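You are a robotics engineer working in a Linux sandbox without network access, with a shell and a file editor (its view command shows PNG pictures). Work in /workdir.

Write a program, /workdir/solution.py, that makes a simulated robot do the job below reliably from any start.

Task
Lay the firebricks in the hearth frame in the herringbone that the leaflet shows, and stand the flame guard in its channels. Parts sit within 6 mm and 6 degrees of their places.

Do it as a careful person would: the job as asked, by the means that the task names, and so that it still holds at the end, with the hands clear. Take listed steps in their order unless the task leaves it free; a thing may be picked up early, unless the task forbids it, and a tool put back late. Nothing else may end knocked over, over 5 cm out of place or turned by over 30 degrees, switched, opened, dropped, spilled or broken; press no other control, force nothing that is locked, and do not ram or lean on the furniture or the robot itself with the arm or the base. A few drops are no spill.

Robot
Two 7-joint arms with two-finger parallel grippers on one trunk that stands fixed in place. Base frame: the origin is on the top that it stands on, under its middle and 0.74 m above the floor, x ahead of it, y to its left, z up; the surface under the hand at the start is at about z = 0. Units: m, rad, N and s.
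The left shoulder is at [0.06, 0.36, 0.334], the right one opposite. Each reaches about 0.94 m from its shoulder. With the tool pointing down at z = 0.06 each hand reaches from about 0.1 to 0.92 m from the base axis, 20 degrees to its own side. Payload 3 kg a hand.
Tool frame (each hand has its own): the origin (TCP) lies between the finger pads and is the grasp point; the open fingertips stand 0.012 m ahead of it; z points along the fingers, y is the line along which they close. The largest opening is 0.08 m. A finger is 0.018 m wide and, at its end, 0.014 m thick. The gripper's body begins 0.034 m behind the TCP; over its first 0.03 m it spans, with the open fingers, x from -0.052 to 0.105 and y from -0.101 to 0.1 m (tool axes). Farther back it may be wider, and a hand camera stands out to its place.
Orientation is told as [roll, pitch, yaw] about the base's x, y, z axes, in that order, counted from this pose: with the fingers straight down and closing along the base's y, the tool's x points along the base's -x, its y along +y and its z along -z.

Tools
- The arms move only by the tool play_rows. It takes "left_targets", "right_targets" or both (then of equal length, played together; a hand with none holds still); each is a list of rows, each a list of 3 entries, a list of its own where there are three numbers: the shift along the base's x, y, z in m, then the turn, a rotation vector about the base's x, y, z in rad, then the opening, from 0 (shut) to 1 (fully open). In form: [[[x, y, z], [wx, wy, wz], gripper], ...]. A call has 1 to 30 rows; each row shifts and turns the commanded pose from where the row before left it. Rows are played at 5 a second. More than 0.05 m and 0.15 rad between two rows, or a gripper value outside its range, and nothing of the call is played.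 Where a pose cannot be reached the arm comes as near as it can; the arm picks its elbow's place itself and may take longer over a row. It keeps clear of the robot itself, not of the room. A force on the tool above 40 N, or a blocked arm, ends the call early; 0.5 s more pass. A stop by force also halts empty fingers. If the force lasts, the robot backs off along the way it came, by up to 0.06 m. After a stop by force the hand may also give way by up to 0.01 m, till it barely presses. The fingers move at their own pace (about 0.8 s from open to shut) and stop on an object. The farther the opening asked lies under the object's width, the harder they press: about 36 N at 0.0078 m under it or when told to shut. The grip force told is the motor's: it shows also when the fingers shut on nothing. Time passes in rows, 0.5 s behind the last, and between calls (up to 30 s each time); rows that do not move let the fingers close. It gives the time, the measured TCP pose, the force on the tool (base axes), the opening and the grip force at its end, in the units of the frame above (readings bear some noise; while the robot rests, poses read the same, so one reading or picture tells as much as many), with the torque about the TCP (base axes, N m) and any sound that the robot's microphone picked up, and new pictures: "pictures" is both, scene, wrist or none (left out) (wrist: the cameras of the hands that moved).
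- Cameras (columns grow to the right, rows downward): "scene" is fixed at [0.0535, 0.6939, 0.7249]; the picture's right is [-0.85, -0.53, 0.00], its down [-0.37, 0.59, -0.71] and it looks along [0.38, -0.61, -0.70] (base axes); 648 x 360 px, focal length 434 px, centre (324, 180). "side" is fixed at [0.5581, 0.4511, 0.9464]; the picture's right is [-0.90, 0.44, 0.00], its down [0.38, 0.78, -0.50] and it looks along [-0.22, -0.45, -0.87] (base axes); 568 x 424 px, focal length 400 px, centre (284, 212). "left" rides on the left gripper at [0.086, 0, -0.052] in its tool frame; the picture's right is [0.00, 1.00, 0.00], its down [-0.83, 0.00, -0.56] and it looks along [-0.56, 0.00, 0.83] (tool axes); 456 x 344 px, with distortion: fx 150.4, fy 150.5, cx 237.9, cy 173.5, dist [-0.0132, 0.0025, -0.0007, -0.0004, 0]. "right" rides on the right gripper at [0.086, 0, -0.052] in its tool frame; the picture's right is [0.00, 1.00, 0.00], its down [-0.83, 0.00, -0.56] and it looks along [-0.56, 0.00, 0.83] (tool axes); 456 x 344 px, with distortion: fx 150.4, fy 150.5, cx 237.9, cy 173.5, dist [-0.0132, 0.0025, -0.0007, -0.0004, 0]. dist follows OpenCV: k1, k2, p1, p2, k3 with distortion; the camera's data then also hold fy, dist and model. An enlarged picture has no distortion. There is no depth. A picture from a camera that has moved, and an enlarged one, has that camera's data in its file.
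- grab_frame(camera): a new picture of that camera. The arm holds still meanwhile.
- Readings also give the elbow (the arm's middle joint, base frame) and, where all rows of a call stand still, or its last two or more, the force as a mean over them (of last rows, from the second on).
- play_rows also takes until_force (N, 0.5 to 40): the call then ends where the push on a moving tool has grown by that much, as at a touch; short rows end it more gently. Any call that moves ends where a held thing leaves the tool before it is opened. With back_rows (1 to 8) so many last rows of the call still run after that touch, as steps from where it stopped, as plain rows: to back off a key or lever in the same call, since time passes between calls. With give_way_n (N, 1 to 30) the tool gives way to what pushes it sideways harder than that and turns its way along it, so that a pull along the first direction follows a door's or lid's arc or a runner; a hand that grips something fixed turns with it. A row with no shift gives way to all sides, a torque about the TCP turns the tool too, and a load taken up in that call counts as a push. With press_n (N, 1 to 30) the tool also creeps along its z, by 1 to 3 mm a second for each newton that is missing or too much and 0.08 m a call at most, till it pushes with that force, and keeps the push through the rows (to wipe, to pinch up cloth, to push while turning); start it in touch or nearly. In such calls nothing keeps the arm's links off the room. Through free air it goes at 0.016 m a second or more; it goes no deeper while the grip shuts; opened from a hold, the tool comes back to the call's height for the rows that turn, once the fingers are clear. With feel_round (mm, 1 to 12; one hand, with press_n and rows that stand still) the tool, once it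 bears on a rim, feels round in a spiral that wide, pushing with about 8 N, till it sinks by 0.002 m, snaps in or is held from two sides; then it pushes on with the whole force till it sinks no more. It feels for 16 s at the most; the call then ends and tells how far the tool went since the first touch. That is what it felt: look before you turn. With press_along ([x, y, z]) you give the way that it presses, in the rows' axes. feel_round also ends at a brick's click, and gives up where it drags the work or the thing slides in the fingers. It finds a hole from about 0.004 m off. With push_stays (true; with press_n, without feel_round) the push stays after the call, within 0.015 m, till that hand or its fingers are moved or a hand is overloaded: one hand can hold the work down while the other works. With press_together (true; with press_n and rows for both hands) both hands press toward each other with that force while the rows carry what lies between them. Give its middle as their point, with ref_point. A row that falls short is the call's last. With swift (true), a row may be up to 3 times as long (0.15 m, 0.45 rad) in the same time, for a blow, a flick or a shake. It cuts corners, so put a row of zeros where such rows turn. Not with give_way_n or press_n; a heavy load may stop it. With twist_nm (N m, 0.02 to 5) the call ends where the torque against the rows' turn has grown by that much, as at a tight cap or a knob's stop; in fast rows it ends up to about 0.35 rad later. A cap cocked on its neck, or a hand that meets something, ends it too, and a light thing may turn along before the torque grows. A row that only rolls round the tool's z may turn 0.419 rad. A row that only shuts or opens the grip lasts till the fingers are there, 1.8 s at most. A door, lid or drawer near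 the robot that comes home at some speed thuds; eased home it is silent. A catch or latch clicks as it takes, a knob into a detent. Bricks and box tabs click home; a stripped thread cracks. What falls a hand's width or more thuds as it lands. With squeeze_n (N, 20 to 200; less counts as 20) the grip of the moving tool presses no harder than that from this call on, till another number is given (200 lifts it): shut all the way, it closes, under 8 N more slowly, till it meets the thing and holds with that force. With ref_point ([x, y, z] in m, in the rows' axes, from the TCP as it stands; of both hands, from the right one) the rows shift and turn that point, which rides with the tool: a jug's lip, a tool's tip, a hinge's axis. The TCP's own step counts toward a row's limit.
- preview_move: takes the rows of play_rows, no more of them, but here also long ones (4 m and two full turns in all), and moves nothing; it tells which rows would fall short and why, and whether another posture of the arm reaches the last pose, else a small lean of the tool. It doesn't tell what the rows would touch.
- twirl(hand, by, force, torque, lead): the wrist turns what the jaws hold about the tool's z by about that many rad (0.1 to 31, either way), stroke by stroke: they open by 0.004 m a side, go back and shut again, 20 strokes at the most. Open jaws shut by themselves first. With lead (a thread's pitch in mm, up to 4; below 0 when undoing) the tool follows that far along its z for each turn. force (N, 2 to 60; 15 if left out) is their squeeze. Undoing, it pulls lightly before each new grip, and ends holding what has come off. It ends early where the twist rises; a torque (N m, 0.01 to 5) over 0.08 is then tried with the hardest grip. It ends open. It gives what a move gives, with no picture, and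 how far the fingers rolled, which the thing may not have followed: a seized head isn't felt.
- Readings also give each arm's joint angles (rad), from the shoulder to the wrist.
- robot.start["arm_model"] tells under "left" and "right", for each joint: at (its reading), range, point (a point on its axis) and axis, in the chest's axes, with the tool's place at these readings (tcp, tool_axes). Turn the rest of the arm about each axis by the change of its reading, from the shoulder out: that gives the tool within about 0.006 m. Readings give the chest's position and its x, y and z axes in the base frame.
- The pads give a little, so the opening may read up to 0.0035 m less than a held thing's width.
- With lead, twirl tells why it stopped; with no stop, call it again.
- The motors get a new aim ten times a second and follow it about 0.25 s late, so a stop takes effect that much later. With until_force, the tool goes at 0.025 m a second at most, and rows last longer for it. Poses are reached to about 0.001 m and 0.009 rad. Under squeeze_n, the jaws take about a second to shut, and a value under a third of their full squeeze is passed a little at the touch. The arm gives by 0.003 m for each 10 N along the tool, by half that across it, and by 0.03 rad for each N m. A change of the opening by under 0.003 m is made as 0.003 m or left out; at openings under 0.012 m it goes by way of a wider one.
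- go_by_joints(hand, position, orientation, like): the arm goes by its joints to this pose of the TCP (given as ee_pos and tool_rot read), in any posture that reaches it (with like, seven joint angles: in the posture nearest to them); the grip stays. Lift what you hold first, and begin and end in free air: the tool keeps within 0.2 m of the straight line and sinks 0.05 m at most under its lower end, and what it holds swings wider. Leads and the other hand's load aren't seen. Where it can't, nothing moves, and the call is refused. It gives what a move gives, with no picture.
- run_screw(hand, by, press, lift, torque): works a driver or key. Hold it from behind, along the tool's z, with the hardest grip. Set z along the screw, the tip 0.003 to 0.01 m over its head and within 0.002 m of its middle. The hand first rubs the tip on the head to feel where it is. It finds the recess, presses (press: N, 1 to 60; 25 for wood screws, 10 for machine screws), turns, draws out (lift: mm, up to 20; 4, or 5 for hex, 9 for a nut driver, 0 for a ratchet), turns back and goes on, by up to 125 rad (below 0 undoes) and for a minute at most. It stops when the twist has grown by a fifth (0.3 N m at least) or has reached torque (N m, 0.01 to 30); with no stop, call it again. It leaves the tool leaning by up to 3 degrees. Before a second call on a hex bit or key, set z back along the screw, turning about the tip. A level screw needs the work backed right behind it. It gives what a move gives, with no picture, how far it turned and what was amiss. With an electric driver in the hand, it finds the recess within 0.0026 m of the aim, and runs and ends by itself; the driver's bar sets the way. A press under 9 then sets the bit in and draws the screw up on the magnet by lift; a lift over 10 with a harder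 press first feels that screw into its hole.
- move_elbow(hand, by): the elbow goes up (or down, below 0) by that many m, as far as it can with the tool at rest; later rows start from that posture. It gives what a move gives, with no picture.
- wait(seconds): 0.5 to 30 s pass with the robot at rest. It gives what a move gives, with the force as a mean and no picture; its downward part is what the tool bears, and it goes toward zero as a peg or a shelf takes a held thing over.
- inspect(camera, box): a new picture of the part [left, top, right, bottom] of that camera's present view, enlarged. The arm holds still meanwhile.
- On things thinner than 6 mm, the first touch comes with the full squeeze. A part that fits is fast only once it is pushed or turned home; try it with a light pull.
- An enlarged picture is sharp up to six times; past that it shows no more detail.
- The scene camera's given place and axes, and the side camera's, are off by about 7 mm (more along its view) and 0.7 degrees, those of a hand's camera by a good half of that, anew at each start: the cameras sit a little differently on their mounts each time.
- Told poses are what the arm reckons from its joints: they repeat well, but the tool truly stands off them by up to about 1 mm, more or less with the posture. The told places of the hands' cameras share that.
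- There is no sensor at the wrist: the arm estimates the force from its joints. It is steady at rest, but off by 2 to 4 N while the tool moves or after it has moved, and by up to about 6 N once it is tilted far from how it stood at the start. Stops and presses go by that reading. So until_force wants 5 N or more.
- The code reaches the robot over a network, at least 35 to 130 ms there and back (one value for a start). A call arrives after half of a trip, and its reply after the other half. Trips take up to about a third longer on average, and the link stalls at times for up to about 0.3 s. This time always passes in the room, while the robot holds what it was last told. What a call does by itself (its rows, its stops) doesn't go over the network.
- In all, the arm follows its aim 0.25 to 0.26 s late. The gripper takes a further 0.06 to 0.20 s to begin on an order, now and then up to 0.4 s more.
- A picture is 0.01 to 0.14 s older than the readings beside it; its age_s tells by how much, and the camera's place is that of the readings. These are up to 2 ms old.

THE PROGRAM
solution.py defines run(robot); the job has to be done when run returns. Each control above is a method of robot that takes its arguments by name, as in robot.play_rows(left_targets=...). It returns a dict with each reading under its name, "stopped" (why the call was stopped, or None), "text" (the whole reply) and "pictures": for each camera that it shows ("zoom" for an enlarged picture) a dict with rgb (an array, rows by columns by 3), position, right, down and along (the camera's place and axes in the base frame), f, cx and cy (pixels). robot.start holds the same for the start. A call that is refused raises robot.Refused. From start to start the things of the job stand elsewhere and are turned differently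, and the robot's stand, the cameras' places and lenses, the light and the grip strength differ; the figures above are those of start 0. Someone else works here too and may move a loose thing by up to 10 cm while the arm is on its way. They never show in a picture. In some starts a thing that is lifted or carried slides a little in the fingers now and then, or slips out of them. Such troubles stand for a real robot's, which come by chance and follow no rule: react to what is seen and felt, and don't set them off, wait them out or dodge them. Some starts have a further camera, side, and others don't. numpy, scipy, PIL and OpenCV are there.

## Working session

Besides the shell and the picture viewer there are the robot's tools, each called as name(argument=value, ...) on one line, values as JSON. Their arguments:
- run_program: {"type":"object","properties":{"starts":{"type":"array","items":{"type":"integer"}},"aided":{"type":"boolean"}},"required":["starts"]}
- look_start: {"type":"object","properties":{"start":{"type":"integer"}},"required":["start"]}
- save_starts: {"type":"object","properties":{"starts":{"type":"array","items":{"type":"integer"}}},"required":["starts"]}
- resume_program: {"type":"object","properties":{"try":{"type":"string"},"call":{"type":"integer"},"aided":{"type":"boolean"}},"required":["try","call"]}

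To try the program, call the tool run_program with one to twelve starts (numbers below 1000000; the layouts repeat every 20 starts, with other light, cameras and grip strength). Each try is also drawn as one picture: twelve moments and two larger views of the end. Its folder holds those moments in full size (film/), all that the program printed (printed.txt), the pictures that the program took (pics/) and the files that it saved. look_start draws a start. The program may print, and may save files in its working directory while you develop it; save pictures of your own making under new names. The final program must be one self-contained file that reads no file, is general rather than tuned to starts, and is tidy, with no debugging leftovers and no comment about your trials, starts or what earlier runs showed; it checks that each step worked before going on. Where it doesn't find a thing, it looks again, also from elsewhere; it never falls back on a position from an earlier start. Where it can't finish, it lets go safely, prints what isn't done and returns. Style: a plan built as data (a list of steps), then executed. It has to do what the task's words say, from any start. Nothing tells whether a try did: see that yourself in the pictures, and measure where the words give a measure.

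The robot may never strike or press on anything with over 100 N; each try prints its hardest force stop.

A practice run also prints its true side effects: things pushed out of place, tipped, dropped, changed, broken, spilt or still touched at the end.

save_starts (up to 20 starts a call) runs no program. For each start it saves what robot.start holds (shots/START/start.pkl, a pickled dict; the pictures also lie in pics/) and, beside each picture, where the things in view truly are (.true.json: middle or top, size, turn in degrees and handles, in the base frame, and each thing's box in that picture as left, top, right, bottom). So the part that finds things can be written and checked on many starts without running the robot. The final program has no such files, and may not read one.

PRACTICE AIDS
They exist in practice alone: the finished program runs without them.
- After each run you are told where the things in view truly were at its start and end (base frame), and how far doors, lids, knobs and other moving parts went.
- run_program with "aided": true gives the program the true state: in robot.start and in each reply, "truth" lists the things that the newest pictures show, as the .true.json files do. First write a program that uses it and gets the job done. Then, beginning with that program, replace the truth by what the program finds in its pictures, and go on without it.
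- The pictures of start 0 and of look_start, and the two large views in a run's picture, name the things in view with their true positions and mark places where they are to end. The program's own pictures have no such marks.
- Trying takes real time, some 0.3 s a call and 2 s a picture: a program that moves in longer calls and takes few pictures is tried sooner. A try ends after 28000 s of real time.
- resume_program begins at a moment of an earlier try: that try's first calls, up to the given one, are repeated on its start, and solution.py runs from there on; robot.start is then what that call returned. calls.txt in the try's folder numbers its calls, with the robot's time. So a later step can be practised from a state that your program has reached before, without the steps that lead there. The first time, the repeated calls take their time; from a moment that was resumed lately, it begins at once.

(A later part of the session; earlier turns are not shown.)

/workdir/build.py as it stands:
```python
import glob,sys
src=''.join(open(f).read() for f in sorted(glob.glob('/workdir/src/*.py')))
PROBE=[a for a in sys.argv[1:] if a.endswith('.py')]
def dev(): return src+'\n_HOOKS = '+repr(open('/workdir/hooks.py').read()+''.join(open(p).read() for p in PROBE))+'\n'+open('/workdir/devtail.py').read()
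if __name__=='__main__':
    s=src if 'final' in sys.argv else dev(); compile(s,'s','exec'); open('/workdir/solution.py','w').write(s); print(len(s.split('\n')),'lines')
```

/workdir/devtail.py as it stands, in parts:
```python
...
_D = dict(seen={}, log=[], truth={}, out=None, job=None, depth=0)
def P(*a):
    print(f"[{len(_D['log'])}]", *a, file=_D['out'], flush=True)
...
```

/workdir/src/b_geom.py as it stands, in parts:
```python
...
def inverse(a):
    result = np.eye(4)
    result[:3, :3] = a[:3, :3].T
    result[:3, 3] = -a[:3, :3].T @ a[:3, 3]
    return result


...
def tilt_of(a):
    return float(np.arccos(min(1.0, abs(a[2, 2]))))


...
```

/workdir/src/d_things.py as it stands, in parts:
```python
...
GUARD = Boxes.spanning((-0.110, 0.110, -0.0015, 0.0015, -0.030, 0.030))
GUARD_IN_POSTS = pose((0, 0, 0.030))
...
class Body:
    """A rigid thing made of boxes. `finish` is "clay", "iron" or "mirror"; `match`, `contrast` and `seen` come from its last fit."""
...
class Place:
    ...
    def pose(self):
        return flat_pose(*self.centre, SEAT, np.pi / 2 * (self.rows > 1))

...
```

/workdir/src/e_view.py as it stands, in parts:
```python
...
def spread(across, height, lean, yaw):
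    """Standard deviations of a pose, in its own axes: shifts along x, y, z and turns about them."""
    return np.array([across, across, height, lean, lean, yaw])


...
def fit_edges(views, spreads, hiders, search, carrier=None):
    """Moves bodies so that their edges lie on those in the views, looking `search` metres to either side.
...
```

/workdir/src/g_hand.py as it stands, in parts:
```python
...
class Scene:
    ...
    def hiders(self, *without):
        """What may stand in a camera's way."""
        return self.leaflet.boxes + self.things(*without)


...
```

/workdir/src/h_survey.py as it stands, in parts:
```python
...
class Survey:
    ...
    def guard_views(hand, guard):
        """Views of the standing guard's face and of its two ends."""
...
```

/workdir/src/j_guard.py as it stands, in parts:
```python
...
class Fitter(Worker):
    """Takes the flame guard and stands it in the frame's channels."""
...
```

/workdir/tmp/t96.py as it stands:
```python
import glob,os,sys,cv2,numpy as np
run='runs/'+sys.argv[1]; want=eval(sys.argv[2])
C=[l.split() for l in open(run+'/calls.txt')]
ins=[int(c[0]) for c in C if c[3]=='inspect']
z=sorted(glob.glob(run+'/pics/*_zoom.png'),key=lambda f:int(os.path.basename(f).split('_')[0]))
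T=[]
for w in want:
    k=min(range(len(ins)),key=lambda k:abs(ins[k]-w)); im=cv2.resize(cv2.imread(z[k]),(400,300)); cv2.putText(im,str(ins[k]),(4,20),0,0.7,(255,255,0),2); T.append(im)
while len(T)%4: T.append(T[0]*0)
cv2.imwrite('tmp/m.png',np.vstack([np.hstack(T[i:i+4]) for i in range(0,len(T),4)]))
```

View /workdir/tmp/m.png

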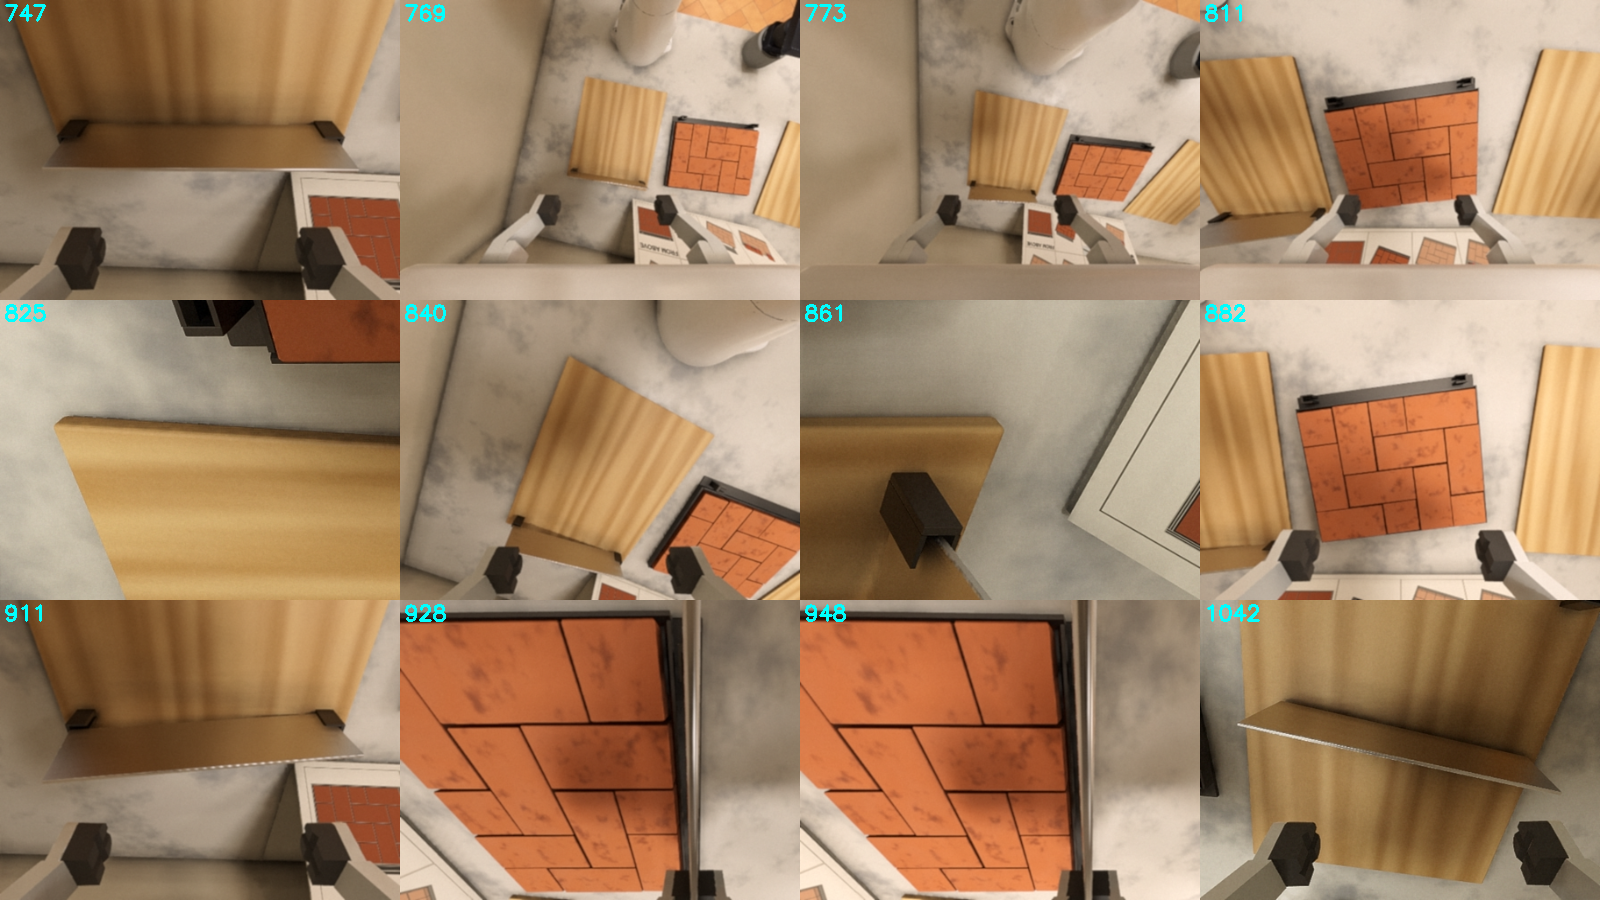

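```bash
cd /workdir && sed -n '/^def guard_guesses\|^def lengthwise\|^def fit_in_holders/,$p' src/f_find.py | head -120; grep -n "^def \|^[A-Z_]* = " src/f_find.py src/e_view.py | cut -c1-170
```

```text
def fit_in_holders(views, guess, hiders):
    """The guard and its holders, fitted from a guess of the guard's pose."""
    guard, holders = Body(GUARD, guess, "mirror"), Body(POSTS, guess @ inverse(GUARD_IN_POSTS), "iron")
    for search in (0.008, 0.003):
        fit_edges(views, {holders: ON_TABLE, guard: IN_POSTS}, hiders, search, holders)
    return guard, holders


def find_waiting_guard(areas, hiders):
    """The guard and the holders in which it stands; None if there are none. Each area comes with its own views."""
    fits = [fit_in_holders(views, guess, hiders) for views, area in areas for guess in standing_guesses(views, hiders, area, posts=True)]
    guard, holders = max(fits, key=lambda fit: agreement(fit, 60))
    return (guard, holders) if agreement([guard, holders], 60) > 0.6 and guard.match > 0.6 else None


def plainness(body):
    """How strongly the body's edges showed in its last fit, from 0 to 1."""
    return body.contrast * body.match * min(body.seen / 350, 1)


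def find_fallen_guard(areas, hiders):
    """The likeliest guard that stands, leans or lies anywhere. Each area comes with its own views; all views judge a guess."""
    all_views, guards = [view for views, _ in areas for view in views], []
    grounds = 0.004, 0.016, FLOOR + 2 * HALF_HEIGHT
    for (views, area), ground, guesser in itertools.product(areas, grounds, (standing_guesses, lying_guesses)):
        for guess in guesser(views, hiders, area, ground):
            guards.append(Body(GUARD, guess, "mirror"))
            refit(views, guards[-1], [], FALLEN, hiders, 0.008)
    guards = [guard for guard in guards if plainness(guard) > 0.25]
    for guard in guards:
        fit_edges(all_views, {guard: FALLEN / 5}, hiders, 0.003)
    guards = sorted(guards, key=plainness)[-10:]
    for guard in guards:
        leaning = [guard.pose @ pose((0, 0, side * 0.03)) @ pose(turn=(roll, 0, 0)) @ pose((0, 0, -side * 0.03))
                   for side in (-1, 1) for roll in (-0.8, -0.4, 0.4, 0.8)]
        refit(all_views, guard, leaning + lengthwise(guard), FALLEN, hiders, 0.008)
    return max((guard for guard in guards if plainness(guard) > 0.5), key=plainness, default=None)


def lengthwise(guard):
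    return [guard.pose @ pose((along, 0, 0)) for along in (-0.03, -0.015, 0.015, 0.03)]


def find_side_wall(view):
    """The y at which the top meets the wall on the right, which shows as a dark line along its whole length; None if there is none."""
    plan = PlanView([view], 0.0, Boxes(), (0.14, 0.48, -0.80, -0.48))
    shade = cv2.blur(plan.layers(lambda view: np.log(view.grey + 15))[0], (1, 9))
    line = np.percentile(plan.shown[0] * cv2.morphologyEx(shade, cv2.MORPH_BLACKHAT, np.ones((1, 11))), 25, axis=0)
    return plan.points[0, line.argmax(), 1] if line.max() > 0.08 else None


def find_bricks(views, wanted, known, hiders, lie, top, area):
    """Bricks other than the known ones that lie flat or on a side, with their tops near this height.

    `wanted` says how many of each length are missing.
    """
    guesses, found, behind = [], [], boxes_of(known)
    plan = PlanView(views, top, hiders + behind, area)
    telling = plan.shown.copy()
    for view, layer in zip(views, telling):
        layer[layer] = ~behind.hide(view.at_height(view.project(plan.points[layer])[0], 0.0), view.eye)
    red = plan.layers(clay)
    red = np.where(telling.any(0), plan.agreed(red, telling), 0.6 * plan.agreed(red, plan.shown))
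    edges = plan.mean([cv2.dilate(layer, np.ones((2, 2))) for layer in plan.layers(creases)])
    for cells in (c for c in wanted if wanted[c] > 0):
        *face, half_height = new_brick(cells, lie).boxes.corners().max(0)
        terms = [(red, 1.0, oblong(*face, -0.001), []), (red, -0.45, oblong(*face, 0.006), oblong(*face, 0.001)),
                 (edges, 0.4, oblong(*face, 0.0015), oblong(*face, -0.0015)), (edges, -0.4, oblong(*face, -0.005), [])]
        turns = np.arange(0, np.pi / 2 if np.isclose(*face) else np.pi, np.pi / 40)
        guesses += [(score + 0.1 * cells, new_brick(cells, raised(at, -half_height) @ lie))
                    for score, at in plan.peaks(terms, turns, 8 + 3 * wanted[cells]) if score > 0.4]
    for _, brick in sorted(guesses, key=lambda guess: -guess[0]):
        if sum(b.cells == brick.cells for b in found) >= wanted[brick.cells] or brick.boxes.gap_to(boxes_of(found)) < -0.008:
            continue
        others = boxes_of(found) + behind
        fit_edges(views, {brick: LOOSE}, hiders + others, 0.007)
        if is_brick(views, brick, hiders + others) and brick.boxes.gap_to(others) > -0.005:
            found.append(brick)
    for brick in found:
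        try_rolling(views, brick, hiders + behind + boxes_of(other for other in found if other is not brick))
    return [brick for brick in found if brick.boxes.gap_to(behind) > -0.005]


def try_rolling(views, brick, hiders):
    """Where a brick's fit leaves a doubt, tries how it fits leaning or on a side, and keeps that if it is clearly better."""
    if brick.match < 0.95:
        level, other = levelled(brick.pose), replace(brick)
        rolled = [level @ turn @ pose(turn=(roll, 0, 0)) for turn in half_turns(brick) for roll in (0.5, 1.0, 1.5)]
        refit(views, other, [resting(brick, at, 0.004) for at in (level, *rolled)], LOOSE, hiders, 0.01)
        if agreement([other]) > agreement([brick]) + 0.04:
            vars(brick).update(vars(other))


def is_brick(views, brick, hiders):
    """Whether the views bear out a fitted brick: its edges are there, and its top is red all over."""
    top = apply(brick.pose, FILLING[FILLING[:, 2] > 0] * (brick.half - (0.005, 0.005, -0.0003)))
    shown = np.array([view.shows(top, hiders) for view in views])
    red = shown & (np.array([read(view.redness, view.project(top)[0]) for view in views]) > 0.7 * RED_LEVEL)
    return brick.match > 0.6 and brick.seen > 20 and shown.sum() > 30 and red.any(0).sum() > 0.93 * shown.any(0).sum()


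def red_patches(view):
    """The corners of the red patches that might be the leaflet's plan of the hearth, the squarest first."""
    mask = cv2.morphologyEx((view.redness > RED_LEVEL).astype(np.uint8), cv2.MORPH_CLOSE, np.ones((int(view.focal / 100) + 2,) * 2))
    patches = []
    for contour in cv2.findContours(mask, cv2.RETR_EXTERNAL, cv2.CHAIN_APPROX_NONE)[0]:
        pixels = contour[:, 0].astype(float)
        rays = view.rays(pixels)
        right, up = -rays[:, 1] / rays[:, 0], rays[:, 2] / rays[:, 0]
        corners = pixels[[(s * right + t * up).argmax() for t in (-1, 1) for s in (-1, 1)]]
        corners += 0.5 * np.sign(corners - corners.mean(0))
        points = view.at_height(corners, PANEL[:, 2])
        misfit = np.abs((points - points.mean(0)) - (PANEL - PANEL.mean(0))).max()
        if misfit < 0.02:
            patches.append((misfit, corners))
    return [corners for _, corners in sorted(patches, key=lambda patch: patch[0])]


def leaflet_pose(view, corners):
    points = view.at_height(corners, PANEL[:, 2])
src/f_find.py:3:GRID = 0.002
src/f_find.py:4:WORKTOP = (0.10, 0.66, -0.70, 0.70)
src/f_find.py:5:LOOSE = spread(0.005, 0.006, 0.15, 0.08)
src/f_find.py:6:ON_TABLE = spread(0.004, 0.0003, 0.001, 0.02)
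src/f_find.py:7:IN_PLACE = spread(0.0004, 0.0001, 0.001, 0.004)
src/f_find.py:8:FALLEN = np.array([0.008, 0.008, 0.008, 0.3, 0.1, 0.1])
src/f_find.py:9:PINCHED = np.array([0.003, 0.002, 0.0005, 0.01, 0.01, 0.1])
src/f_find.py:10:IN_POSTS = np.array([0.0007, 0.0003, 0.0002, 0.01, 0.001, 0.002])
src/f_find.py:55:def oblong(half_x, half_y, more=0.0):
src/f_find.py:59:def darkness(view):
src/f_find.py:63:def clay(view):
src/f_find.py:67:def creases(view):
src/f_find.py:72:def refit(views, body, other_poses, uncertainty, hiders, search):
src/f_find.py:85:def frame_guesses(views, hiders):
src/f_find.py:95:def standing_guesses(views, hiders, area, ground=BOARD_TOP, posts=False):
src/f_find.py:111:def lying_guesses(views, hiders, area, ground):
src/f_find.py:121:def fit_in_holders(views, guess, hiders):
src/f_find.py:129:def find_waiting_guard(areas, hiders):
src/f_find.py:136:def plainness(body):
src/f_find.py:141:def find_fallen_guard(areas, hiders):
src/f_find.py:160:def lengthwise(guard):
src/f_find.py:164:def find_side_wall(view):
src/f_find.py:172:def find_bricks(views, wanted, known, hiders, lie, top, area):
src/f_find.py:204:def try_rolling(views, brick, hiders):
src/f_find.py:214:def is_brick(views, brick, hiders):
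src/f_find.py:222:def red_patches(view):
src/f_find.py:239:def leaflet_pose(view, corners):
src/f_find.py:246:def read_pattern(view, corners):
src/e_view.py:3:RED_LEVEL = 0.14
src/e_view.py:4:CAMERA = pose((0.086, 0, -0.052)) @ pose(turn=(0, -0.597, 0)) @ pose(turn=(0, 0, np.pi / 2))    # in the tool frame
src/e_view.py:5:PALM = Boxes.spanning((-0.028, 0.028, -0.11, 0.11, -0.12, -0.032))
src/e_view.py:6:ROUNDING = {"clay": 0.0015, "iron": 0.0, "mirror": 0.0005}      # radius of the edges
src/e_view.py:7:SHADOW = 0.001                                                  # by which its shadow widens the iron's foot
src/e_view.py:8:EDGES = [(k, (k + 1) % 3, (k + 2) % 3, s, t) for k in range(3) for s in (-1, 1) for t in (-1, 1)]
src/e_view.py:17:def redness_of(rgb, cast=0.0):
src/e_view.py:24:def aimed_at(point, yaw, pitch, reach):
src/e_view.py:74:def read(image, pixels):
src/e_view.py:82:def edge_samples(view, body, others):
src/e_view.py:114:def find_edges(view, pixels, normals, outline, top, finish, reach):
src/e_view.py:145:def spread(across, height, lean, yaw):
src/e_view.py:150:STANCE_ERROR = spread(0.0005, 0.0005, 0.0015, 0.0015)
src/e_view.py:151:MOUNT_ERROR = spread(0.004, 0.005, 0.01, 0.01)
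src/e_view.py:152:BLEED = 0.3             # pixels by which a bright ground eats into an outline
src/e_view.py:155:def agreement(bodies, few=10):
src/e_view.py:160:def fit_edges(views, spreads, hiders, search, carrier=None):
```

```bash
cd /workdir && cat > tmp/posts.py <<'E'
_stand=Fitter.stand
def _probe(s,tag,wait):
    sc=s.scene; sv=s.survey
    for name,at in (('holders',wait),('channels',s.seat)):
        g=Body(GUARD,at,'mirror'); hand=sv.right
        try: views=sv.guard_views(hand,g)
        except Trouble as e: P('POSTS',tag,name,'no way'); continue
        fit_edges(views,{g:spread(0.0015,0.001,0.01,0.005)},sc.hiders(sc.guard),0.003)
        off=inverse(at)@g.pose
        P('POSTS',tag,name,f'match {g.match:.2f} contrast {g.contrast:.2f} seen {g.seen} off {np.linalg.norm(off[:3,3])*1000:.1f} tilt {tilt_of(off):.3f}')
def _s(s):
    first='wait' not in _D
    if first:
        _D['wait']=s.scene.holders.pose@GUARD_IN_POSTS; _probe(s,'before',_D['wait'])
    _stand(s)
    if s.scene.guard_stands: _probe(s,'after',_D['wait'])
Fitter.stand=_s
E
python build.py tmp/posts.py
```

```text
2219 lines
```

run_program(starts=[94,95,96,97,99,102,106,108], aided=true)

```text
start 94: the program ran to its end; ended at 806 s after 643 calls; force stops 0; side effects: none; picture: runs/049_start94/film.png
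truly, at the start (base frame, m): hearth frame middle [0.396, -0.047, 0.015], turned 178.0 degrees; long firebrick middle [0.345, -0.431, 0.019], turned -90.0 degrees; square firebrick middle [0.436, -0.362, 0.019], turned 105.0 degrees; long firebrick middle [0.345, -0.299, 0.019], turned -90.0 degrees; square firebrick middle [0.444, -0.485, 0.019], turned -174.0 degrees; long firebrick middle [0.207, -0.498, 0.017], turned -62.0 degrees; long firebrick middle [0.209, -0.254, 0.018], turned 89.0 degrees; long firebrick middle [0.338, 0.185, 0.019], turned 116.0 degrees; long firebrick middle [0.312, 0.377, 0.019], turned -6.0 degrees; long firebrick middle [0.211, 0.148, 0.019], turned -81.0 degrees; square firebrick middle [0.49, 0.4, 0.015], turned -146.0 degrees; square firebrick middle [0.502, 0.284, 0.019], turned -60.0 degrees; long firebrick middle [0.212, 0.286, 0.019], turned -150.0 degrees; flame guard middle [0.51, -0.365, 0.038], turned -90.0 degrees; firebrick hearth leaflet middle [0.641, -0.05, 0.133], turned -90.0 degrees; parts board middle [0.341, 0.256, 0.004], turned -96.0 degrees
truly, at the end (base frame, m): hearth frame middle [0.339, -0.071, 0.015], turned 178.0 degrees; long firebrick middle [0.44, -0.064, 0.015], turned 88.0 degrees; square firebrick middle [0.437, -0.138, 0.015], turned -2.0 degrees; long firebrick middle [0.417, 0.011, 0.015], turned -2.0 degrees; square firebrick middle [0.241, 0.015, 0.015], turned -92.0 degrees; long firebrick middle [0.262, -0.135, 0.015], turned -1.0 degrees; long firebrick middle [0.314, -0.085, 0.015], turned 178.0 degrees; long firebrick middle [0.291, -0.01, 0.015], turned 89.0 degrees; long firebrick middle [0.365, -0.037, 0.015], turned -2.0 degrees; long firebrick middle [0.239, -0.06, 0.015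], turned -92.0 degrees; square firebrick middle [0.337, -0.135, 0.015], turned 88.0 degrees; square firebrick middle [0.341, 0.014, 0.015], turned -1.0 degrees; long firebrick middle [0.387, -0.112, 0.015], turned 88.0 degrees; flame guard middle [0.337, -0.177, 0.034], turned -2.0 degrees; parts board middle [0.376, -0.365, 0.017], turned -90.0 degrees
make room for the hand: the fingers have not closed on the frame's rim
lay brick 5: the right hand has lost what it held
The hearth is finished.

start 95: the program ran to its end; ended at 612 s after 507 calls; force stops 0; side effects: none; picture: runs/049_start95/film.png
truly, at the start (base frame, m): hearth frame middle [0.291, -0.054, 0.015], turned -92.0 degrees; long firebrick middle [0.329, -0.44, 0.019], turned -94.0 degrees; square firebrick middle [0.443, -0.41, 0.019], turned 144.0 degrees; long firebrick middle [0.338, -0.308, 0.019], turned -94.0 degrees; square firebrick middle [0.411, -0.319, 0.019], turned -142.0 degrees; long firebrick middle [0.262, -0.474, 0.019], turned -92.0 degrees; long firebrick middle [0.253, -0.303, 0.019], turned -94.0 degrees; long firebrick middle [0.313, 0.208, 0.019], turned -56.0 degrees; long firebrick middle [0.33, 0.34, 0.019], turned -87.0 degrees; long firebrick middle [0.228, 0.321, 0.019], turned -177.0 degrees; square firebrick middle [0.484, 0.376, 0.019], turned 150.0 degrees; square firebrick middle [0.399, 0.347, 0.019], turned 63.0 degrees; long firebrick middle [0.531, 0.272, 0.018], turned 162.0 degrees; flame guard middle [0.498, -0.385, 0.038], turned -94.0 degrees; firebrick hearth leaflet middle [0.641, -0.05, 0.133], turned -90.0 degrees; parts board middle [0.364, -0.376, 0.017], turned -94.0 degrees
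truly, at the end (base frame, m): hearth frame middle [0.291, -0.054, 0.015], turned -92.0 degrees; long firebrick middle [0.305, -0.079, 0.015], turned -91.0 degrees; square firebrick middle [0.36, 0.045, 0.015], turned 178.0 degrees; long firebrick middle [0.229, -0.103, 0.015], turned 178.0 degrees; square firebrick middle [0.202, -0.152, 0.015], turned 178.0 degrees; long firebrick middle [0.355, -0.131, 0.015], turned -92.0 degrees; long firebrick middle [0.257, -0.029, 0.015], turned -92.0 degrees; long firebrick middle [0.276, -0.155, 0.015], turned -2.0 degrees; long firebrick middle [0.284, 0.047, 0.015], turned 178.0 degrees; long firebrick middle [0.332, -0.006, 0.015], turned 179.0 degrees; square firebrick middle [0.206, -0.052, 0.015], turned 88.0 degrees; square firebrick middle [0.356, -0.056, 0.015], turned -2.0 degrees; long firebrick middle [0.208, 0.023, 0.015], turned 88.0 degrees; flame guard middle [0.396, -0.057, 0.034], turned -92.0 degrees; parts board middle [0.363, -0.376, 0.017], turned -94.0 degrees
The hearth is finished.

start 96: the program ran to its end; ended at 777 s after 654 calls; force stops 0; side effects: none; picture: runs/049_start96/film.png
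truly, at the start (base frame, m): hearth frame middle [0.359, -0.039, 0.015], turned 170.0 degrees; long firebrick middle [0.345, -0.494, 0.019], turned -100.0 degrees; square firebrick middle [0.4, -0.379, 0.019], turned 179.0 degrees; long firebrick middle [0.335, -0.3, 0.019], turned -90.0 degrees; square firebrick middle [0.419, -0.284, 0.019], turned -178.0 degrees; long firebrick middle [0.251, -0.459, 0.019], turned 107.0 degrees; long firebrick middle [0.222, -0.293, 0.019], turned -109.0 degrees; long firebrick middle [0.322, 0.212, 0.019], turned -93.0 degrees; long firebrick middle [0.471, 0.369, 0.019], turned -151.0 degrees; long firebrick middle [0.207, 0.19, 0.019], turned -104.0 degrees; square firebrick middle [0.408, 0.223, 0.019], turned -93.0 degrees; square firebrick middle [0.486, 0.268, 0.019], turned 27.0 degrees; long firebrick middle [0.21, 0.31, 0.019], turned -126.0 degrees; flame guard middle [0.5, -0.365, 0.038], turned -90.0 degrees; firebrick hearth leaflet middle [0.639, -0.064, 0.133], turned -90.0 degrees; parts board middle [0.356, 0.276, 0.004], turned -93.0 degrees
truly, at the end (base frame, m): hearth frame middle [0.359, -0.038, 0.015], turned 170.0 degrees; long firebrick middle [0.459, -0.048, 0.015], turned 80.0 degrees; square firebrick middle [0.445, -0.121, 0.015], turned -100.0 degrees; long firebrick middle [0.321, 0.028, 0.015], turned 80.0 degrees; square firebrick middle [0.277, 0.063, 0.015], turned 170.0 degrees; long firebrick middle [0.332, -0.05, 0.015], turned 170.0 degrees; long firebrick middle [0.401, -0.087, 0.015], turned -100.0 degrees; long firebrick middle [0.262, -0.011, 0.015], turned -101.0 degrees; long firebrick middle [0.449, 0.03, 0.015], turned 169.0 degrees; long firebrick middle [0.39, -0.009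, 0.015], turned 170.0 degrees; square firebrick middle [0.347, -0.104, 0.015], turned -100.0 degrees; square firebrick middle [0.375, 0.044, 0.015], turned 79.0 degrees; long firebrick middle [0.274, -0.09, 0.015], turned -10.0 degrees; flame guard middle [0.341, -0.142, 0.034], turned -11.0 degrees; parts board middle [0.365, -0.366, 0.017], turned -90.0 degrees
lay brick 2: the left hand has lost what it held
lay brick 12: the right hand has lost what it held
The hearth is finished.

start 97: the program ran to its end; ended at 769 s after 609 calls; force stops 0; side effects: none; picture: runs/049_start97/film.png
truly, at the start (base frame, m): hearth frame middle [0.382, -0.049, 0.015], turned 86.0 degrees; long firebrick middle [0.319, -0.501, 0.017], turned -23.0 degrees; square firebrick middle [0.41, -0.382, 0.019], turned 51.0 degrees; long firebrick middle [0.284, -0.354, 0.019], turned -90.0 degrees; square firebrick middle [0.461, -0.283, 0.019], turned 178.0 degrees; long firebrick middle [0.21, -0.473, 0.019], turned 96.0 degrees; long firebrick middle [0.229, -0.235, 0.019], turned 178.0 degrees; long firebrick middle [0.31, 0.204, 0.019], turned -96.0 degrees; long firebrick middle [0.527, 0.405, 0.011], turned 175.0 degrees; long firebrick middle [0.32, 0.321, 0.019], turned -72.0 degrees; square firebrick middle [0.214, 0.398, 0.019], turned -74.0 degrees; square firebrick middle [0.397, 0.198, 0.019], turned 167.0 degrees; long firebrick middle [0.468, 0.263, 0.019], turned -95.0 degrees; flame guard middle [0.502, -0.352, 0.038], turned -89.0 degrees; firebrick hearth leaflet middle [0.641, -0.05, 0.133], turned -90.0 degrees; parts board middle [0.367, -0.353, 0.017], turned -89.0 degrees
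truly, at the end (base frame, m): hearth frame middle [0.382, -0.048, 0.015], turned 86.0 degrees; long firebrick middle [0.367, -0.023, 0.015], turned 87.0 degrees; square firebrick middle [0.316, -0.044, 0.015], turned 85.0 degrees; long firebrick middle [0.413, -0.077, 0.015], turned 87.0 degrees; square firebrick middle [0.465, -0.054, 0.015], turned 175.0 degrees; long firebrick middle [0.321, 0.031, 0.015], turned 86.0 degrees; long firebrick middle [0.398, 0.051, 0.015], turned 177.0 degrees; long firebrick middle [0.385, -0.15, 0.015], turned 176.0 degrees; long firebrick middle [0.443, -0.003, 0.015], turned 176.0 degrees; long firebrick middle [0.338, -0.096, 0.015], turned 176.0 degrees; square firebrick middle [0.31, -0.143, 0.015], turned -4.0 degrees; square firebrick middle [0.473, 0.044, 0.015], turned 176.0 degrees; long firebrick middle [0.462, -0.129, 0.015], turned 86.0 degrees; flame guard middle [0.276, -0.041, 0.034], turned -94.0 degrees; parts board middle [0.366, -0.353, 0.017], turned -89.0 degrees
lay brick 3: the brick does not lie flat at its place
lay brick 12: the right hand has lost what it held
The hearth is finished.

start 99: the program ran to its end; ended at 614 s after 529 calls; force stops 0; side effects: none; picture: runs/049_start99/film.png
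truly, at the start (base frame, m): hearth frame middle [0.353, 0.001, 0.015], turned -17.0 degrees; long firebrick middle [0.312, -0.363, 0.019], turned -90.0 degrees; square firebrick middle [0.385, -0.328, 0.019], turned 17.0 degrees; long firebrick middle [0.311, -0.231, 0.019], turned -90.0 degrees; square firebrick middle [0.396, -0.246, 0.019], turned -90.0 degrees; long firebrick middle [0.404, -0.434, 0.018], turned -86.0 degrees; long firebrick middle [0.241, -0.215, 0.019], turned 82.0 degrees; long firebrick middle [0.33, 0.233, 0.019], turned 83.0 degrees; long firebrick middle [0.543, 0.317, 0.018], turned -117.0 degrees; long firebrick middle [0.334, 0.385, 0.019], turned 105.0 degrees; square firebrick middle [0.43, 0.265, 0.019], turned -90.0 degrees; square firebrick middle [0.445, 0.383, 0.019], turned -106.0 degrees; long firebrick middle [0.211, 0.338, 0.019], turned 13.0 degrees; flame guard middle [0.477, -0.296, 0.038], turned -90.0 degrees; firebrick hearth leaflet middle [0.641, -0.052, 0.133], turned -87.0 degrees; parts board middle [0.342, -0.296, 0.017], turned -90.0 degrees
truly, at the end (base frame, m): hearth frame middle [0.353, 0.001, 0.015], turned -17.0 degrees; long firebrick middle [0.385, -0.07, 0.015], turned 73.0 degrees; square firebrick middle [0.276, 0.093, 0.015], turned 73.0 degrees; long firebrick middle [0.447, -0.036, 0.015], turned -107.0 degrees; square firebrick middle [0.329, -0.08, 0.015], turned -107.0 degrees; long firebrick middle [0.317, 0.055, 0.015], turned 73.0 degrees; long firebrick middle [0.32, -0.025, 0.015], turned 163.0 degrees; long firebrick middle [0.255, 0.021, 0.015], turned 73.0 degrees; long firebrick middle [0.259, -0.058, 0.015], turned 163.0 degrees; long firebrick middle [0.381, 0.009, 0.015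], turned -17.0 degrees; square firebrick middle [0.372, 0.065, 0.015], turned -107.0 degrees; square firebrick middle [0.426, -0.108, 0.015], turned 163.0 degrees; long firebrick middle [0.444, 0.043, 0.015], turned 163.0 degrees; flame guard middle [0.383, 0.103, 0.034], turned -17.0 degrees; parts board middle [0.375, 0.315, 0.004], turned -90.0 degrees
The hearth is finished.

start 102: the program ran to its end; ended at 992 s after 760 calls; force stops 0; side effects: none; picture: runs/049_start102/film.png
truly, at the start (base frame, m): hearth frame middle [0.34, -0.092, 0.015], turned 6.0 degrees; long firebrick middle [0.328, -0.476, 0.019], turned -83.0 degrees; square firebrick middle [0.441, -0.468, 0.019], turned 164.0 degrees; long firebrick middle [0.313, -0.345, 0.019], turned -83.0 degrees; square firebrick middle [0.385, -0.343, 0.019], turned -24.0 degrees; long firebrick middle [0.22, -0.418, 0.019], turned 170.0 degrees; long firebrick middle [0.224, -0.294, 0.019], turned 171.0 degrees; long firebrick middle [0.27, 0.128, 0.019], turned -129.0 degrees; long firebrick middle [0.345, 0.281, 0.019], turned -90.0 degrees; long firebrick middle [0.441, 0.24, 0.019], turned 10.0 degrees; square firebrick middle [0.49, 0.123, 0.019], turned 166.0 degrees; square firebrick middle [0.276, 0.314, 0.019], turned -16.0 degrees; long firebrick middle [0.246, 0.236, 0.019], turned 0.0 degrees; flame guard middle [0.484, -0.391, 0.038], turned -83.0 degrees; parts board middle [0.35, -0.407, 0.017], turned -83.0 degrees; firebrick hearth leaflet middle [0.652, -0.097, 0.133], turned -90.0 degrees
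truly, at the end (base frame, m): hearth frame middle [0.34, -0.092, 0.015], turned 6.0 degrees; long firebrick middle [0.509, -0.237, 0.011], turned -84.0 degrees; square firebrick middle [0.233, -0.036, 0.015], turned -84.0 degrees; long firebrick middle [0.285, -0.057, 0.015], turned -85.0 degrees; square firebrick middle [0.333, -0.027, 0.015], turned 5.0 degrees; long firebrick middle [0.363, -0.075, 0.015], turned -175.0 degrees; long firebrick middle [0.24, -0.112, 0.015], turned -85.0 degrees; long firebrick middle [0.395, -0.147, 0.015], turned -85.0 degrees; long firebrick middle [0.44, -0.091, 0.015], turned -84.0 degrees; long firebrick middle [0.273, -0.184, 0.015], turned 6.0 degrees; square firebrick middle [0.348, -0.176, 0.015], turned 96.0 degrees; square firebrick middle [0.447, -0.165, 0.015], turned -84.0 degrees; long firebrick middle [0.318, -0.13, 0.015], turned -174.0 degrees; flame guard middle [0.33, 0.013, 0.034], turned 6.0 degrees
lay brick 9: the right hand has lost what it held
Not done: lay brick 11, check the hearth

start 106: the program ran to its end; ended at 685 s after 546 calls; force stops 0; side effects: none; picture: runs/049_start106/film.png
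truly, at the start (base frame, m): hearth frame middle [0.338, -0.093, 0.015], turned 170.0 degrees; long firebrick middle [0.325, -0.493, 0.019], turned 49.0 degrees; square firebrick middle [0.418, -0.526, 0.019], turned -71.0 degrees; long firebrick middle [0.337, -0.375, 0.019], turned -96.0 degrees; square firebrick middle [0.445, -0.4, 0.019], turned -171.0 degrees; long firebrick middle [0.239, -0.498, 0.019], turned -96.0 degrees; long firebrick middle [0.237, -0.328, 0.019], turned -71.0 degrees; long firebrick middle [0.334, 0.184, 0.019], turned -92.0 degrees; long firebrick middle [0.423, 0.326, 0.019], turned 154.0 degrees; long firebrick middle [0.214, 0.218, 0.019], turned 174.0 degrees; square firebrick middle [0.427, 0.23, 0.019], turned 96.0 degrees; square firebrick middle [0.515, 0.209, 0.019], turned 46.0 degrees; long firebrick middle [0.272, 0.325, 0.019], turned -92.0 degrees; flame guard middle [0.494, -0.458, 0.038], turned -96.0 degrees; firebrick hearth leaflet middle [0.641, -0.1, 0.133], turned -90.0 degrees; parts board middle [0.367, 0.249, 0.004], turned -92.0 degrees
truly, at the end (base frame, m): hearth frame middle [0.338, -0.093, 0.015], turned 170.0 degrees; long firebrick middle [0.381, -0.142, 0.015], turned -100.0 degrees; square firebrick middle [0.326, -0.157, 0.015], turned -10.0 degrees; long firebrick middle [0.242, -0.065, 0.015], turned -100.0 degrees; square firebrick middle [0.425, -0.176, 0.015], turned -101.0 degrees; long firebrick middle [0.311, -0.102, 0.015], turned -10.0 degrees; long firebrick middle [0.252, -0.144, 0.015], turned 170.0 degrees; long firebrick middle [0.3, -0.025, 0.015], turned -100.0 degrees; long firebrick middle [0.427, -0.023, 0.015], turned 170.0 degrees; long firebrick middle [0.369,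 -0.063, 0.015], turned 170.0 degrees; square firebrick middle [0.352, -0.01, 0.015], turned 80.0 degrees; square firebrick middle [0.254, 0.008, 0.015], turned 80.0 degrees; long firebrick middle [0.439, -0.101, 0.015], turned 79.0 degrees; flame guard middle [0.32, -0.197, 0.034], turned -10.0 degrees
The hearth is finished.

start 108: the program ran to its end; ended at 804 s after 655 calls; force stops 0; side effects: none; picture: runs/049_start108/film.png
truly, at the start (base frame, m): hearth frame middle [0.35, -0.06, 0.015], turned 98.0 degrees; long firebrick middle [0.354, -0.464, 0.019], turned -26.0 degrees; square firebrick middle [0.449, -0.438, 0.019], turned -73.0 degrees; long firebrick middle [0.325, -0.297, 0.019], turned -87.0 degrees; square firebrick middle [0.411, -0.308, 0.019], turned -87.0 degrees; long firebrick middle [0.215, -0.439, 0.019], turned 139.0 degrees; long firebrick middle [0.24, -0.302, 0.019], turned -87.0 degrees; long firebrick middle [0.226, 0.356, 0.019], turned 62.0 degrees; long firebrick middle [0.544, 0.244, 0.016], turned 123.0 degrees; long firebrick middle [0.241, 0.199, 0.019], turned 34.0 degrees; square firebrick middle [0.349, 0.191, 0.019], turned -148.0 degrees; square firebrick middle [0.48, 0.377, 0.019], turned -61.0 degrees; long firebrick middle [0.331, 0.354, 0.019], turned -92.0 degrees; flame guard middle [0.494, -0.354, 0.038], turned -87.0 degrees; parts board middle [0.359, -0.361, 0.017], turned -87.0 degrees; firebrick hearth leaflet middle [0.641, -0.05, 0.133], turned -90.0 degrees
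truly, at the end (base frame, m): hearth frame middle [0.35, -0.06, 0.015], turned 98.0 degrees; long firebrick middle [0.373, -0.158, 0.015], turned 8.0 degrees; square firebrick middle [0.299, -0.168, 0.015], turned -83.0 degrees; long firebrick middle [0.403, -0.003, 0.015], turned 7.0 degrees; square firebrick middle [0.434, -0.051, 0.015], turned -82.0 degrees; long firebrick middle [0.33, -0.038, 0.015], turned 97.0 degrees; long firebrick middle [0.317, -0.115, 0.015], turned -172.0 degrees; long firebrick middle [0.274, 0.006, 0.015], turned 97.0 degrees; long firebrick middle [0.443, -0.124, 0.015], turned 97.0 degrees; long firebrick middle [0.346, 0.04, 0.015], turned 7.0 degrees; square firebrick middle [0.284, -0.069, 0.015], turned -173.0 degrees; square firebrick middle [0.419, 0.05, 0.015], turned -82.0 degrees; long firebrick middle [0.386, -0.08, 0.015], turned 98.0 degrees; flame guard middle [0.246, -0.075, 0.034], turned 98.0 degrees; parts board middle [0.359, -0.361, 0.017], turned -87.0 degrees
lay brick 11: the left hand has lost what it held
The hearth is finished.
```

```bash
cd /workdir && grep -h POSTS runs/049_*/out.txt | cut -d' ' -f3- | sort | cut -c1-90; sed -n '/lost what it held/,$p' runs/049_start102/out.txt | grep -v "is_seated True\|follow_hearth\|swing True\|find_frame\|check_hold" | cut -c1-190 | head -64
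```

```text
after channels match 0.94 contrast 0.80 seen 200 off 0.9 tilt 0.003
after channels match 0.98 contrast 0.89 seen 265 off 1.7 tilt 0.004
after channels match 0.99 contrast 0.95 seen 197 off 1.4 tilt 0.004
after channels match 0.99 contrast 0.95 seen 348 off 0.8 tilt 0.007
after channels match 0.99 contrast 0.98 seen 267 off 1.8 tilt 0.002
after channels match 1.00 contrast 0.93 seen 260 off 1.1 tilt 0.002
after channels match 1.00 contrast 0.95 seen 264 off 1.1 tilt 0.007
after channels match 1.00 contrast 0.97 seen 264 off 1.5 tilt 0.004
after holders match 0.20 contrast 0.08 seen 250 off 0.9 tilt 0.003
after holders match 0.27 contrast 0.10 seen 248 off 0.3 tilt 0.003
after holders match 0.31 contrast 0.10 seen 249 off 0.3 tilt 0.005
after holders match 0.42 contrast 0.19 seen 261 off 0.9 tilt 0.017
after holders match 0.47 contrast 0.20 seen 314 off 0.3 tilt 0.002
after holders match 0.47 contrast 0.32 seen 330 off 3.2 tilt 0.009
after holders match 0.53 contrast 0.35 seen 338 off 1.5 tilt 0.013
after holders match 0.58 contrast 0.40 seen 331 off 1.3 tilt 0.012
before channels match 0.14 contrast 0.06 seen 169 off 0.3 tilt 0.002
before channels match 0.38 contrast 0.15 seen 242 off 0.3 tilt 0.003
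before channels match 0.40 contrast 0.21 seen 171 off 1.8 tilt 0.005
before channels match 0.44 contrast 0.19 seen 263 off 0.4 tilt 0.007
before channels match 0.53 contrast 0.42 seen 301 off 0.8 tilt 0.010
before channels match 0.53 contrast 0.44 seen 276 off 1.7 tilt 0.014
before channels match 0.62 contrast 0.51 seen 257 off 1.3 tilt 0.006
before channels match 0.63 contrast 0.46 seen 249 off 1.0 tilt 0.008
before holders match 0.80 contrast 0.69 seen 339 off 2.6 tilt 0.001
before holders match 0.88 contrast 0.71 seen 275 off 1.0 tilt 0.007
before holders match 0.92 contrast 0.72 seen 275 off 1.1 tilt 0.009
before holders match 0.96 contrast 0.82 seen 275 off 0.7 tilt 0.005
before holders match 0.96 contrast 0.82 seen 347 off 1.4 tilt 0.009
before holders match 0.98 contrast 0.89 seen 332 off 1.3 tilt 0.005
before holders match 0.99 contrast 0.91 seen 343 off 0.8 tilt 0.003
before holders match 0.99 contrast 0.95 seen 273 off 1.5 tilt 0.007
[321] swing TROUBLE the right hand has lost what it held
[321] bring TROUBLE the right hand has lost what it held
[321] lay TROUBLE the right hand has lost what it held
[353] find_guard (485.7,-391.9,37.9 y96.6 t0.2) m0.96/232 err[ 0.7 -0.9 -0.1] -0.4/0.2 waits True truth [([0.485, -0.391, 0.038], -83.0, 0, [0.008, 0.068])] 11s
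[353] find_parts laid 8 loose 4 wall -0.700 guard (485.7,-391.9,37.9 y96.6 t0.2) m0.96/232 err[ 0.7 -0.9 -0.1] -0.4/0.2
      (220.8,-418.6,19.7 y170.2 t4.6) 2 m0.94
      (385.5,-344.7,20.5 y66.6 t3.1) 1 m0.95
      (529.2,-246.5,13.0 y95.1 t4.0) 2 m1.00
      (441.1,-469.6,19.3 y73.5 t1.5) 1 m1.00 36s
[353] lay ==== the long brick at column 3, row 3
[353] choose None 7s
[353] choose ROUGH right cost 1.88 room 5.0 brick (220.8,-418.6,19.7 y-9.8 t4.6) tool (32.3,0.0,8.2 y180.0 t31.5) aside 0.0 11s
[363] take True opening 0.0485 q[-0.2  0.  -0.1  3.  -0.1  0.7 -0. ] 23s
[366] STOP play_rows stopped in row 20 (right hand): the force on the tool changed by as much as was asked; the commanded pose now lies on the row's line, as far along as the tool got
[366] touch True short [ 0.5  0.  11.3] F[0.8, 2.0, -0.8] 2(310.3,-450.3,18.5 y-89.6 t0.2) m0.98/224 err[ 0.3 -0.3 -0.5] -0.6/0.2 6s
[368] put_aside (310.3,-503.7,60.8 y90.2 t31.4) 14s
[393] find_guard (485.5,-392.4,38.0 y96.6 t0.4) m0.98/257 err[ 0.5 -1.4 -0. ] -0.4/0.4 waits True truth [([0.485, -0.391, 0.038], -83.0, 0, [0.008, 0.068])] 8s
[393] find_parts laid 8 loose 4 wall -0.700 guard (485.5,-392.4,38.0 y96.6 t0.4) m0.98/257 err[ 0.5 -1.4 -0. ] -0.4/0.4
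      (310.4,-450.2,19.9 y90.1 t0.4) 2 m1.00
      (385.6,-344.8,20.5 y66.5 t1.7) 1 m0.99
      (441.0,-469.1,19.8 y75.8 t3.4) 1 m1.00
      (529.6,-247.4,12.7 y93.7 t1.3) 2 m0.96 33s
[393] lay ==== the long brick at column 3, row 3
[393] choose left cost 1.01 room 12.7 brick (310.4,-450.2,19.9 y90.1 t0.4) tool (32.4,0.0,14.8 y180.0 t11.5) aside 0 8s
[403] take True opening 0.0484 q[ 0.9  1.3  0.7  0.9 -0.8  1.  -3.2] 27s
[409] aim [ 0.1 -1. ] free [-0.1  1.   0. ] 0s
[418] let_in drop 11.5 miss [-0.2 -0.8 -0.4] [ 0.2 -2.7 -2.2] F[-0.2, 1.0, -1.1] 13s
[422] lay ==== the square brick at column 3, row 4
[422] choose left cost 0.06 room 14.9 brick (385.6,-344.8,20.5 y-23.5 t1.7) tool (0.0,0.0,15.0 y180.0 t0.0) aside 0 0s
[431] take True opening 0.0482 q[ 1.1  1.1  0.1  1.1 -0.1  1.   0.8] 11s
[437] aim [ 0.  -0.6] free [0.9 1.1 0. ] 0s
[446] let_in drop 9.0 miss [-0.5 -0.1  0.1] [-2.1 -1.2 -4.5] F[-0.3, -0.5, -0.8] 17s
[450] lay ==== the long brick at column 4, row 4
[450] choose None 0s
[450] choose None 0s
[450] choose None 0s
[450] choose None 0s
[450] choose None 0s
[453] STOP play_rows stopped in row 22 (left hand): the force on the tool changed by as much as was asked; the commanded pose now lies on the row's line, as far along as the tool got
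[453] touch True short [ 0.7 -0.6  6.8] F[-1.8, 0.3, 0.3] None 4s
[455] drag [-23.7   8.1   0. ] 16 choices 14s
[488] find_guard (484.6,-392.2,37.8 y97.2 t0.7) m0.98/275 err[ 1.6 -1.2 -0.2] 0.2/0.7 waits True truth [([0.483, -0.391, 0.038], -83.0, 0, [0.008, 0.068])] 8s
[488] find_parts laid 10 loose 2 wall -0.700 guard (484.6,-392.2,37.8 y97.2 t0.7) m0.98/275 err[ 1.6 -1.2 -0.2] 0.2/0.7
      (440.7,-469.3,19.3 y74.9 t0.9) 1 m0.99
      (512.1,-239.4,17.2 y97.8 t4.7) 2 m1.00 36s
[488] lay ==== the long brick at column 4, row 4
[488] choose None 0s
[488] choose ROUGH left cost 3.99 room 2.5 brick (512.1,-239.4,17.2 y97.8 t4.7) tool (18.5,3.0,8.2 y-151.4 t31.5) aside 0.0 0s
[496] take False opening 0.08 q[ 0.9  0.8  0.   1.8 -0.1 -0.  -3.1] 17s
[496] lay ==== the long brick at column 4, row 4
[496] choose None 0s
[496] choose None 0s
[496] choose None 0s
[496] choose None 0s
[496] choose None 0s
[505] STOP play_rows stopped in row 20 (right hand): the force on the tool changed by as much as was asked; the commanded pose now lies on the row's line, as far along as the tool got
[505] touch True short [-0.6 -0.2  8.1] F[0.3, 2.4, 0.5] None 4s
[507] drag [-4.  24.7  0. ] 11 choices 24s
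[536] find_guard (484.6,-391.9,37.9 y97.0 t0.3) m0.97/235 err[ 1.6 -0.9 -0.1] 0.0/0.3 waits True truth [([0.483, -0.391, 0.038], -83.0, 0, [0.008, 0.068])] 8s
[536] find_parts laid 10 loose 2 wall -0.700 guard (484.6,-391.9,37.9 y97.0 t0.3) m0.97/235 err[ 1.6 -0.9 -0.1] 0.0/0.3
      (440.2,-469.9,19.9 y74.4 t0.8) 1 m0.97
      (512.0,-219.0,15.1 y101.8 t3.2) 2 m0.99 39s
[536] lay ==== the long brick at column 4, row 4
[536] choose None 0s
```

```bash
cd /workdir && sed -n '/^\[536\] lay/,$p' runs/049_start102/out.txt | grep -v "is_seated True\|follow_hearth\|swing True\|find_frame\|check_hold\|choose None\|find_guard\|STOP\|^      (44" | cut -c1-170 | head -30; python tmp/t96.py 049_start102 "[332,333,338,343,461,468,495,496]"
```

```text
[536] lay ==== the long brick at column 4, row 4
[536] choose ROUGH right cost 3.88 room 2.1 brick (512.0,-219.0,15.1 y101.8 t3.2) tool (29.1,1.7,9.5 y-151.4 t17.2) aside 0.0 0s
[541] take False opening 0.0798 q[ 0.3  0.3  0.   2.4 -0.9  0.4 -1.1] 12s
[541] lay ==== the long brick at column 4, row 4
[548] touch True short [ 0.9 -1.   8.9] F[-1.1, -1.4, 0.8] None 5s
[550] drag [  4.2 -24.6   0. ] 9 choices 21s
[583] find_parts laid 10 loose 2 wall -0.700 guard (484.4,-392.1,37.9 y97.0 t0.4) m0.98/256 err[ 1.4 -1.1 -0.1] 0.0/0.4
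      (517.5,-238.6,13.3 y100.5 t1.3) 2 m0.97 28s
[583] lay ==== the long brick at column 4, row 4
[587] touch True short [0.4 0.1 6.2] F[0.3, 1.1, 0.5] None 4s
[589] drag [-24.6  -4.6   0. ] 11 choices 21s
[618] find_parts laid 10 loose 2 wall -0.700 guard (480.4,-392.5,37.8 y98.2 t0.6) m0.99/286 err[ 0.4 -1.5 -0.2] 0.2/0.6
      (438.0,-470.2,19.4 y76.3 t1.2) 1 m1.00
      (509.1,-242.1,16.4 y94.5 t3.0) 2 m1.00 28s
[618] lay ==== the square brick at column 1, row 4
[618] choose right cost 0.28 room 5.7 brick (438.0,-470.2,19.4 y-13.7 t1.2) tool (-12.0,0.0,15.0 y180.0 t0.0) aside 0 1s
[628] take True opening 0.0482 q[-0.2  0.2 -0.1  2.8  0.1  0.2 -0.1] 17s
[634] aim [-0.6 -0.7] free [-1.1  0.9  0. ] 0s
[643] let_in drop 11.0 miss [-0.5 -0.3 -0.1] [-0.6  2.4 -3.7] F[-0.5, 0.7, -1.5] 13s
[652] POSTS before holders match 0.98 contrast 0.89 seen 332 off 1.3 tilt 0.005
[657] POSTS before channels match 0.38 contrast 0.15 seen 242 off 0.3 tilt 0.003
[662] measure_guard (480.3,-391.3,37.0 y-82.1 t0.3) m0.99/269 err[ 0.3 -0.3 -1. ] -0.1/0.3 waits True 0s
[672] grasp right 0.0029 (479.8,-390.4,55.7 y-82.0 t0.4) F[-2.9, 0.2, -1.7] 2s
[673] take right 0.0029 (480.2,-392.2,87.9 y97.6 t0.2) m0.99/269 err[ 0.2  0.8 -1.1] -0.4/0.2 q[-0.3  0.1  0.2  2.7 -0.   0.4 -1.8] 25s
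[682] touch True short [-0.   0.1 12.8] F[-0.9, 1.8, -3.8] (332.6,-26.7,54.6 y-174.6 t0.3) m0.99/269 err[-0.4  0.3 -1.4] 0.4/0.3 6s
[682] square (-0.0,0.0,17.8 y180.0 t0.0) (332.6,-26.7,54.6 y-174.6 t0.3) m0.99/269 err[-0.4  0.3 -1.4] 0.4/0.3 13s
[689] touch True short [4.8 1.  0.5] F[1.5, 0.8, -1.1] (327.2,13.4,57.8 y-174.7 t3.0) m0.99/269 err[ 0.2  0.4 -0.2] 0.3/-0.0 6s
[694] touch False short [0.2 0.2 1. ] F[0.8, 3.0, 2.2] (329.9,13.2,33.8 y-174.5 t0.2) m0.99/269 err[-0.1  0.2 -0.2] -0.5/0.2 4s
[694] let_in (-0.9,-0.2,-0.0 y0.3 t0.1) (329.9,13.2,33.8 y-174.5 t0.2) m0.99/269 err[-0.1  0.2 -0.2] -0.5/0.2 29s
[701] guard_stands True off (1.3,-0.2,-0.7 y179.9 t0.2) (330.3,12.8,33.2 y-174.8 t0.3) m0.98/197 err[ 0.3 -0.2 -0.8] -0.8/0.3 4s
```

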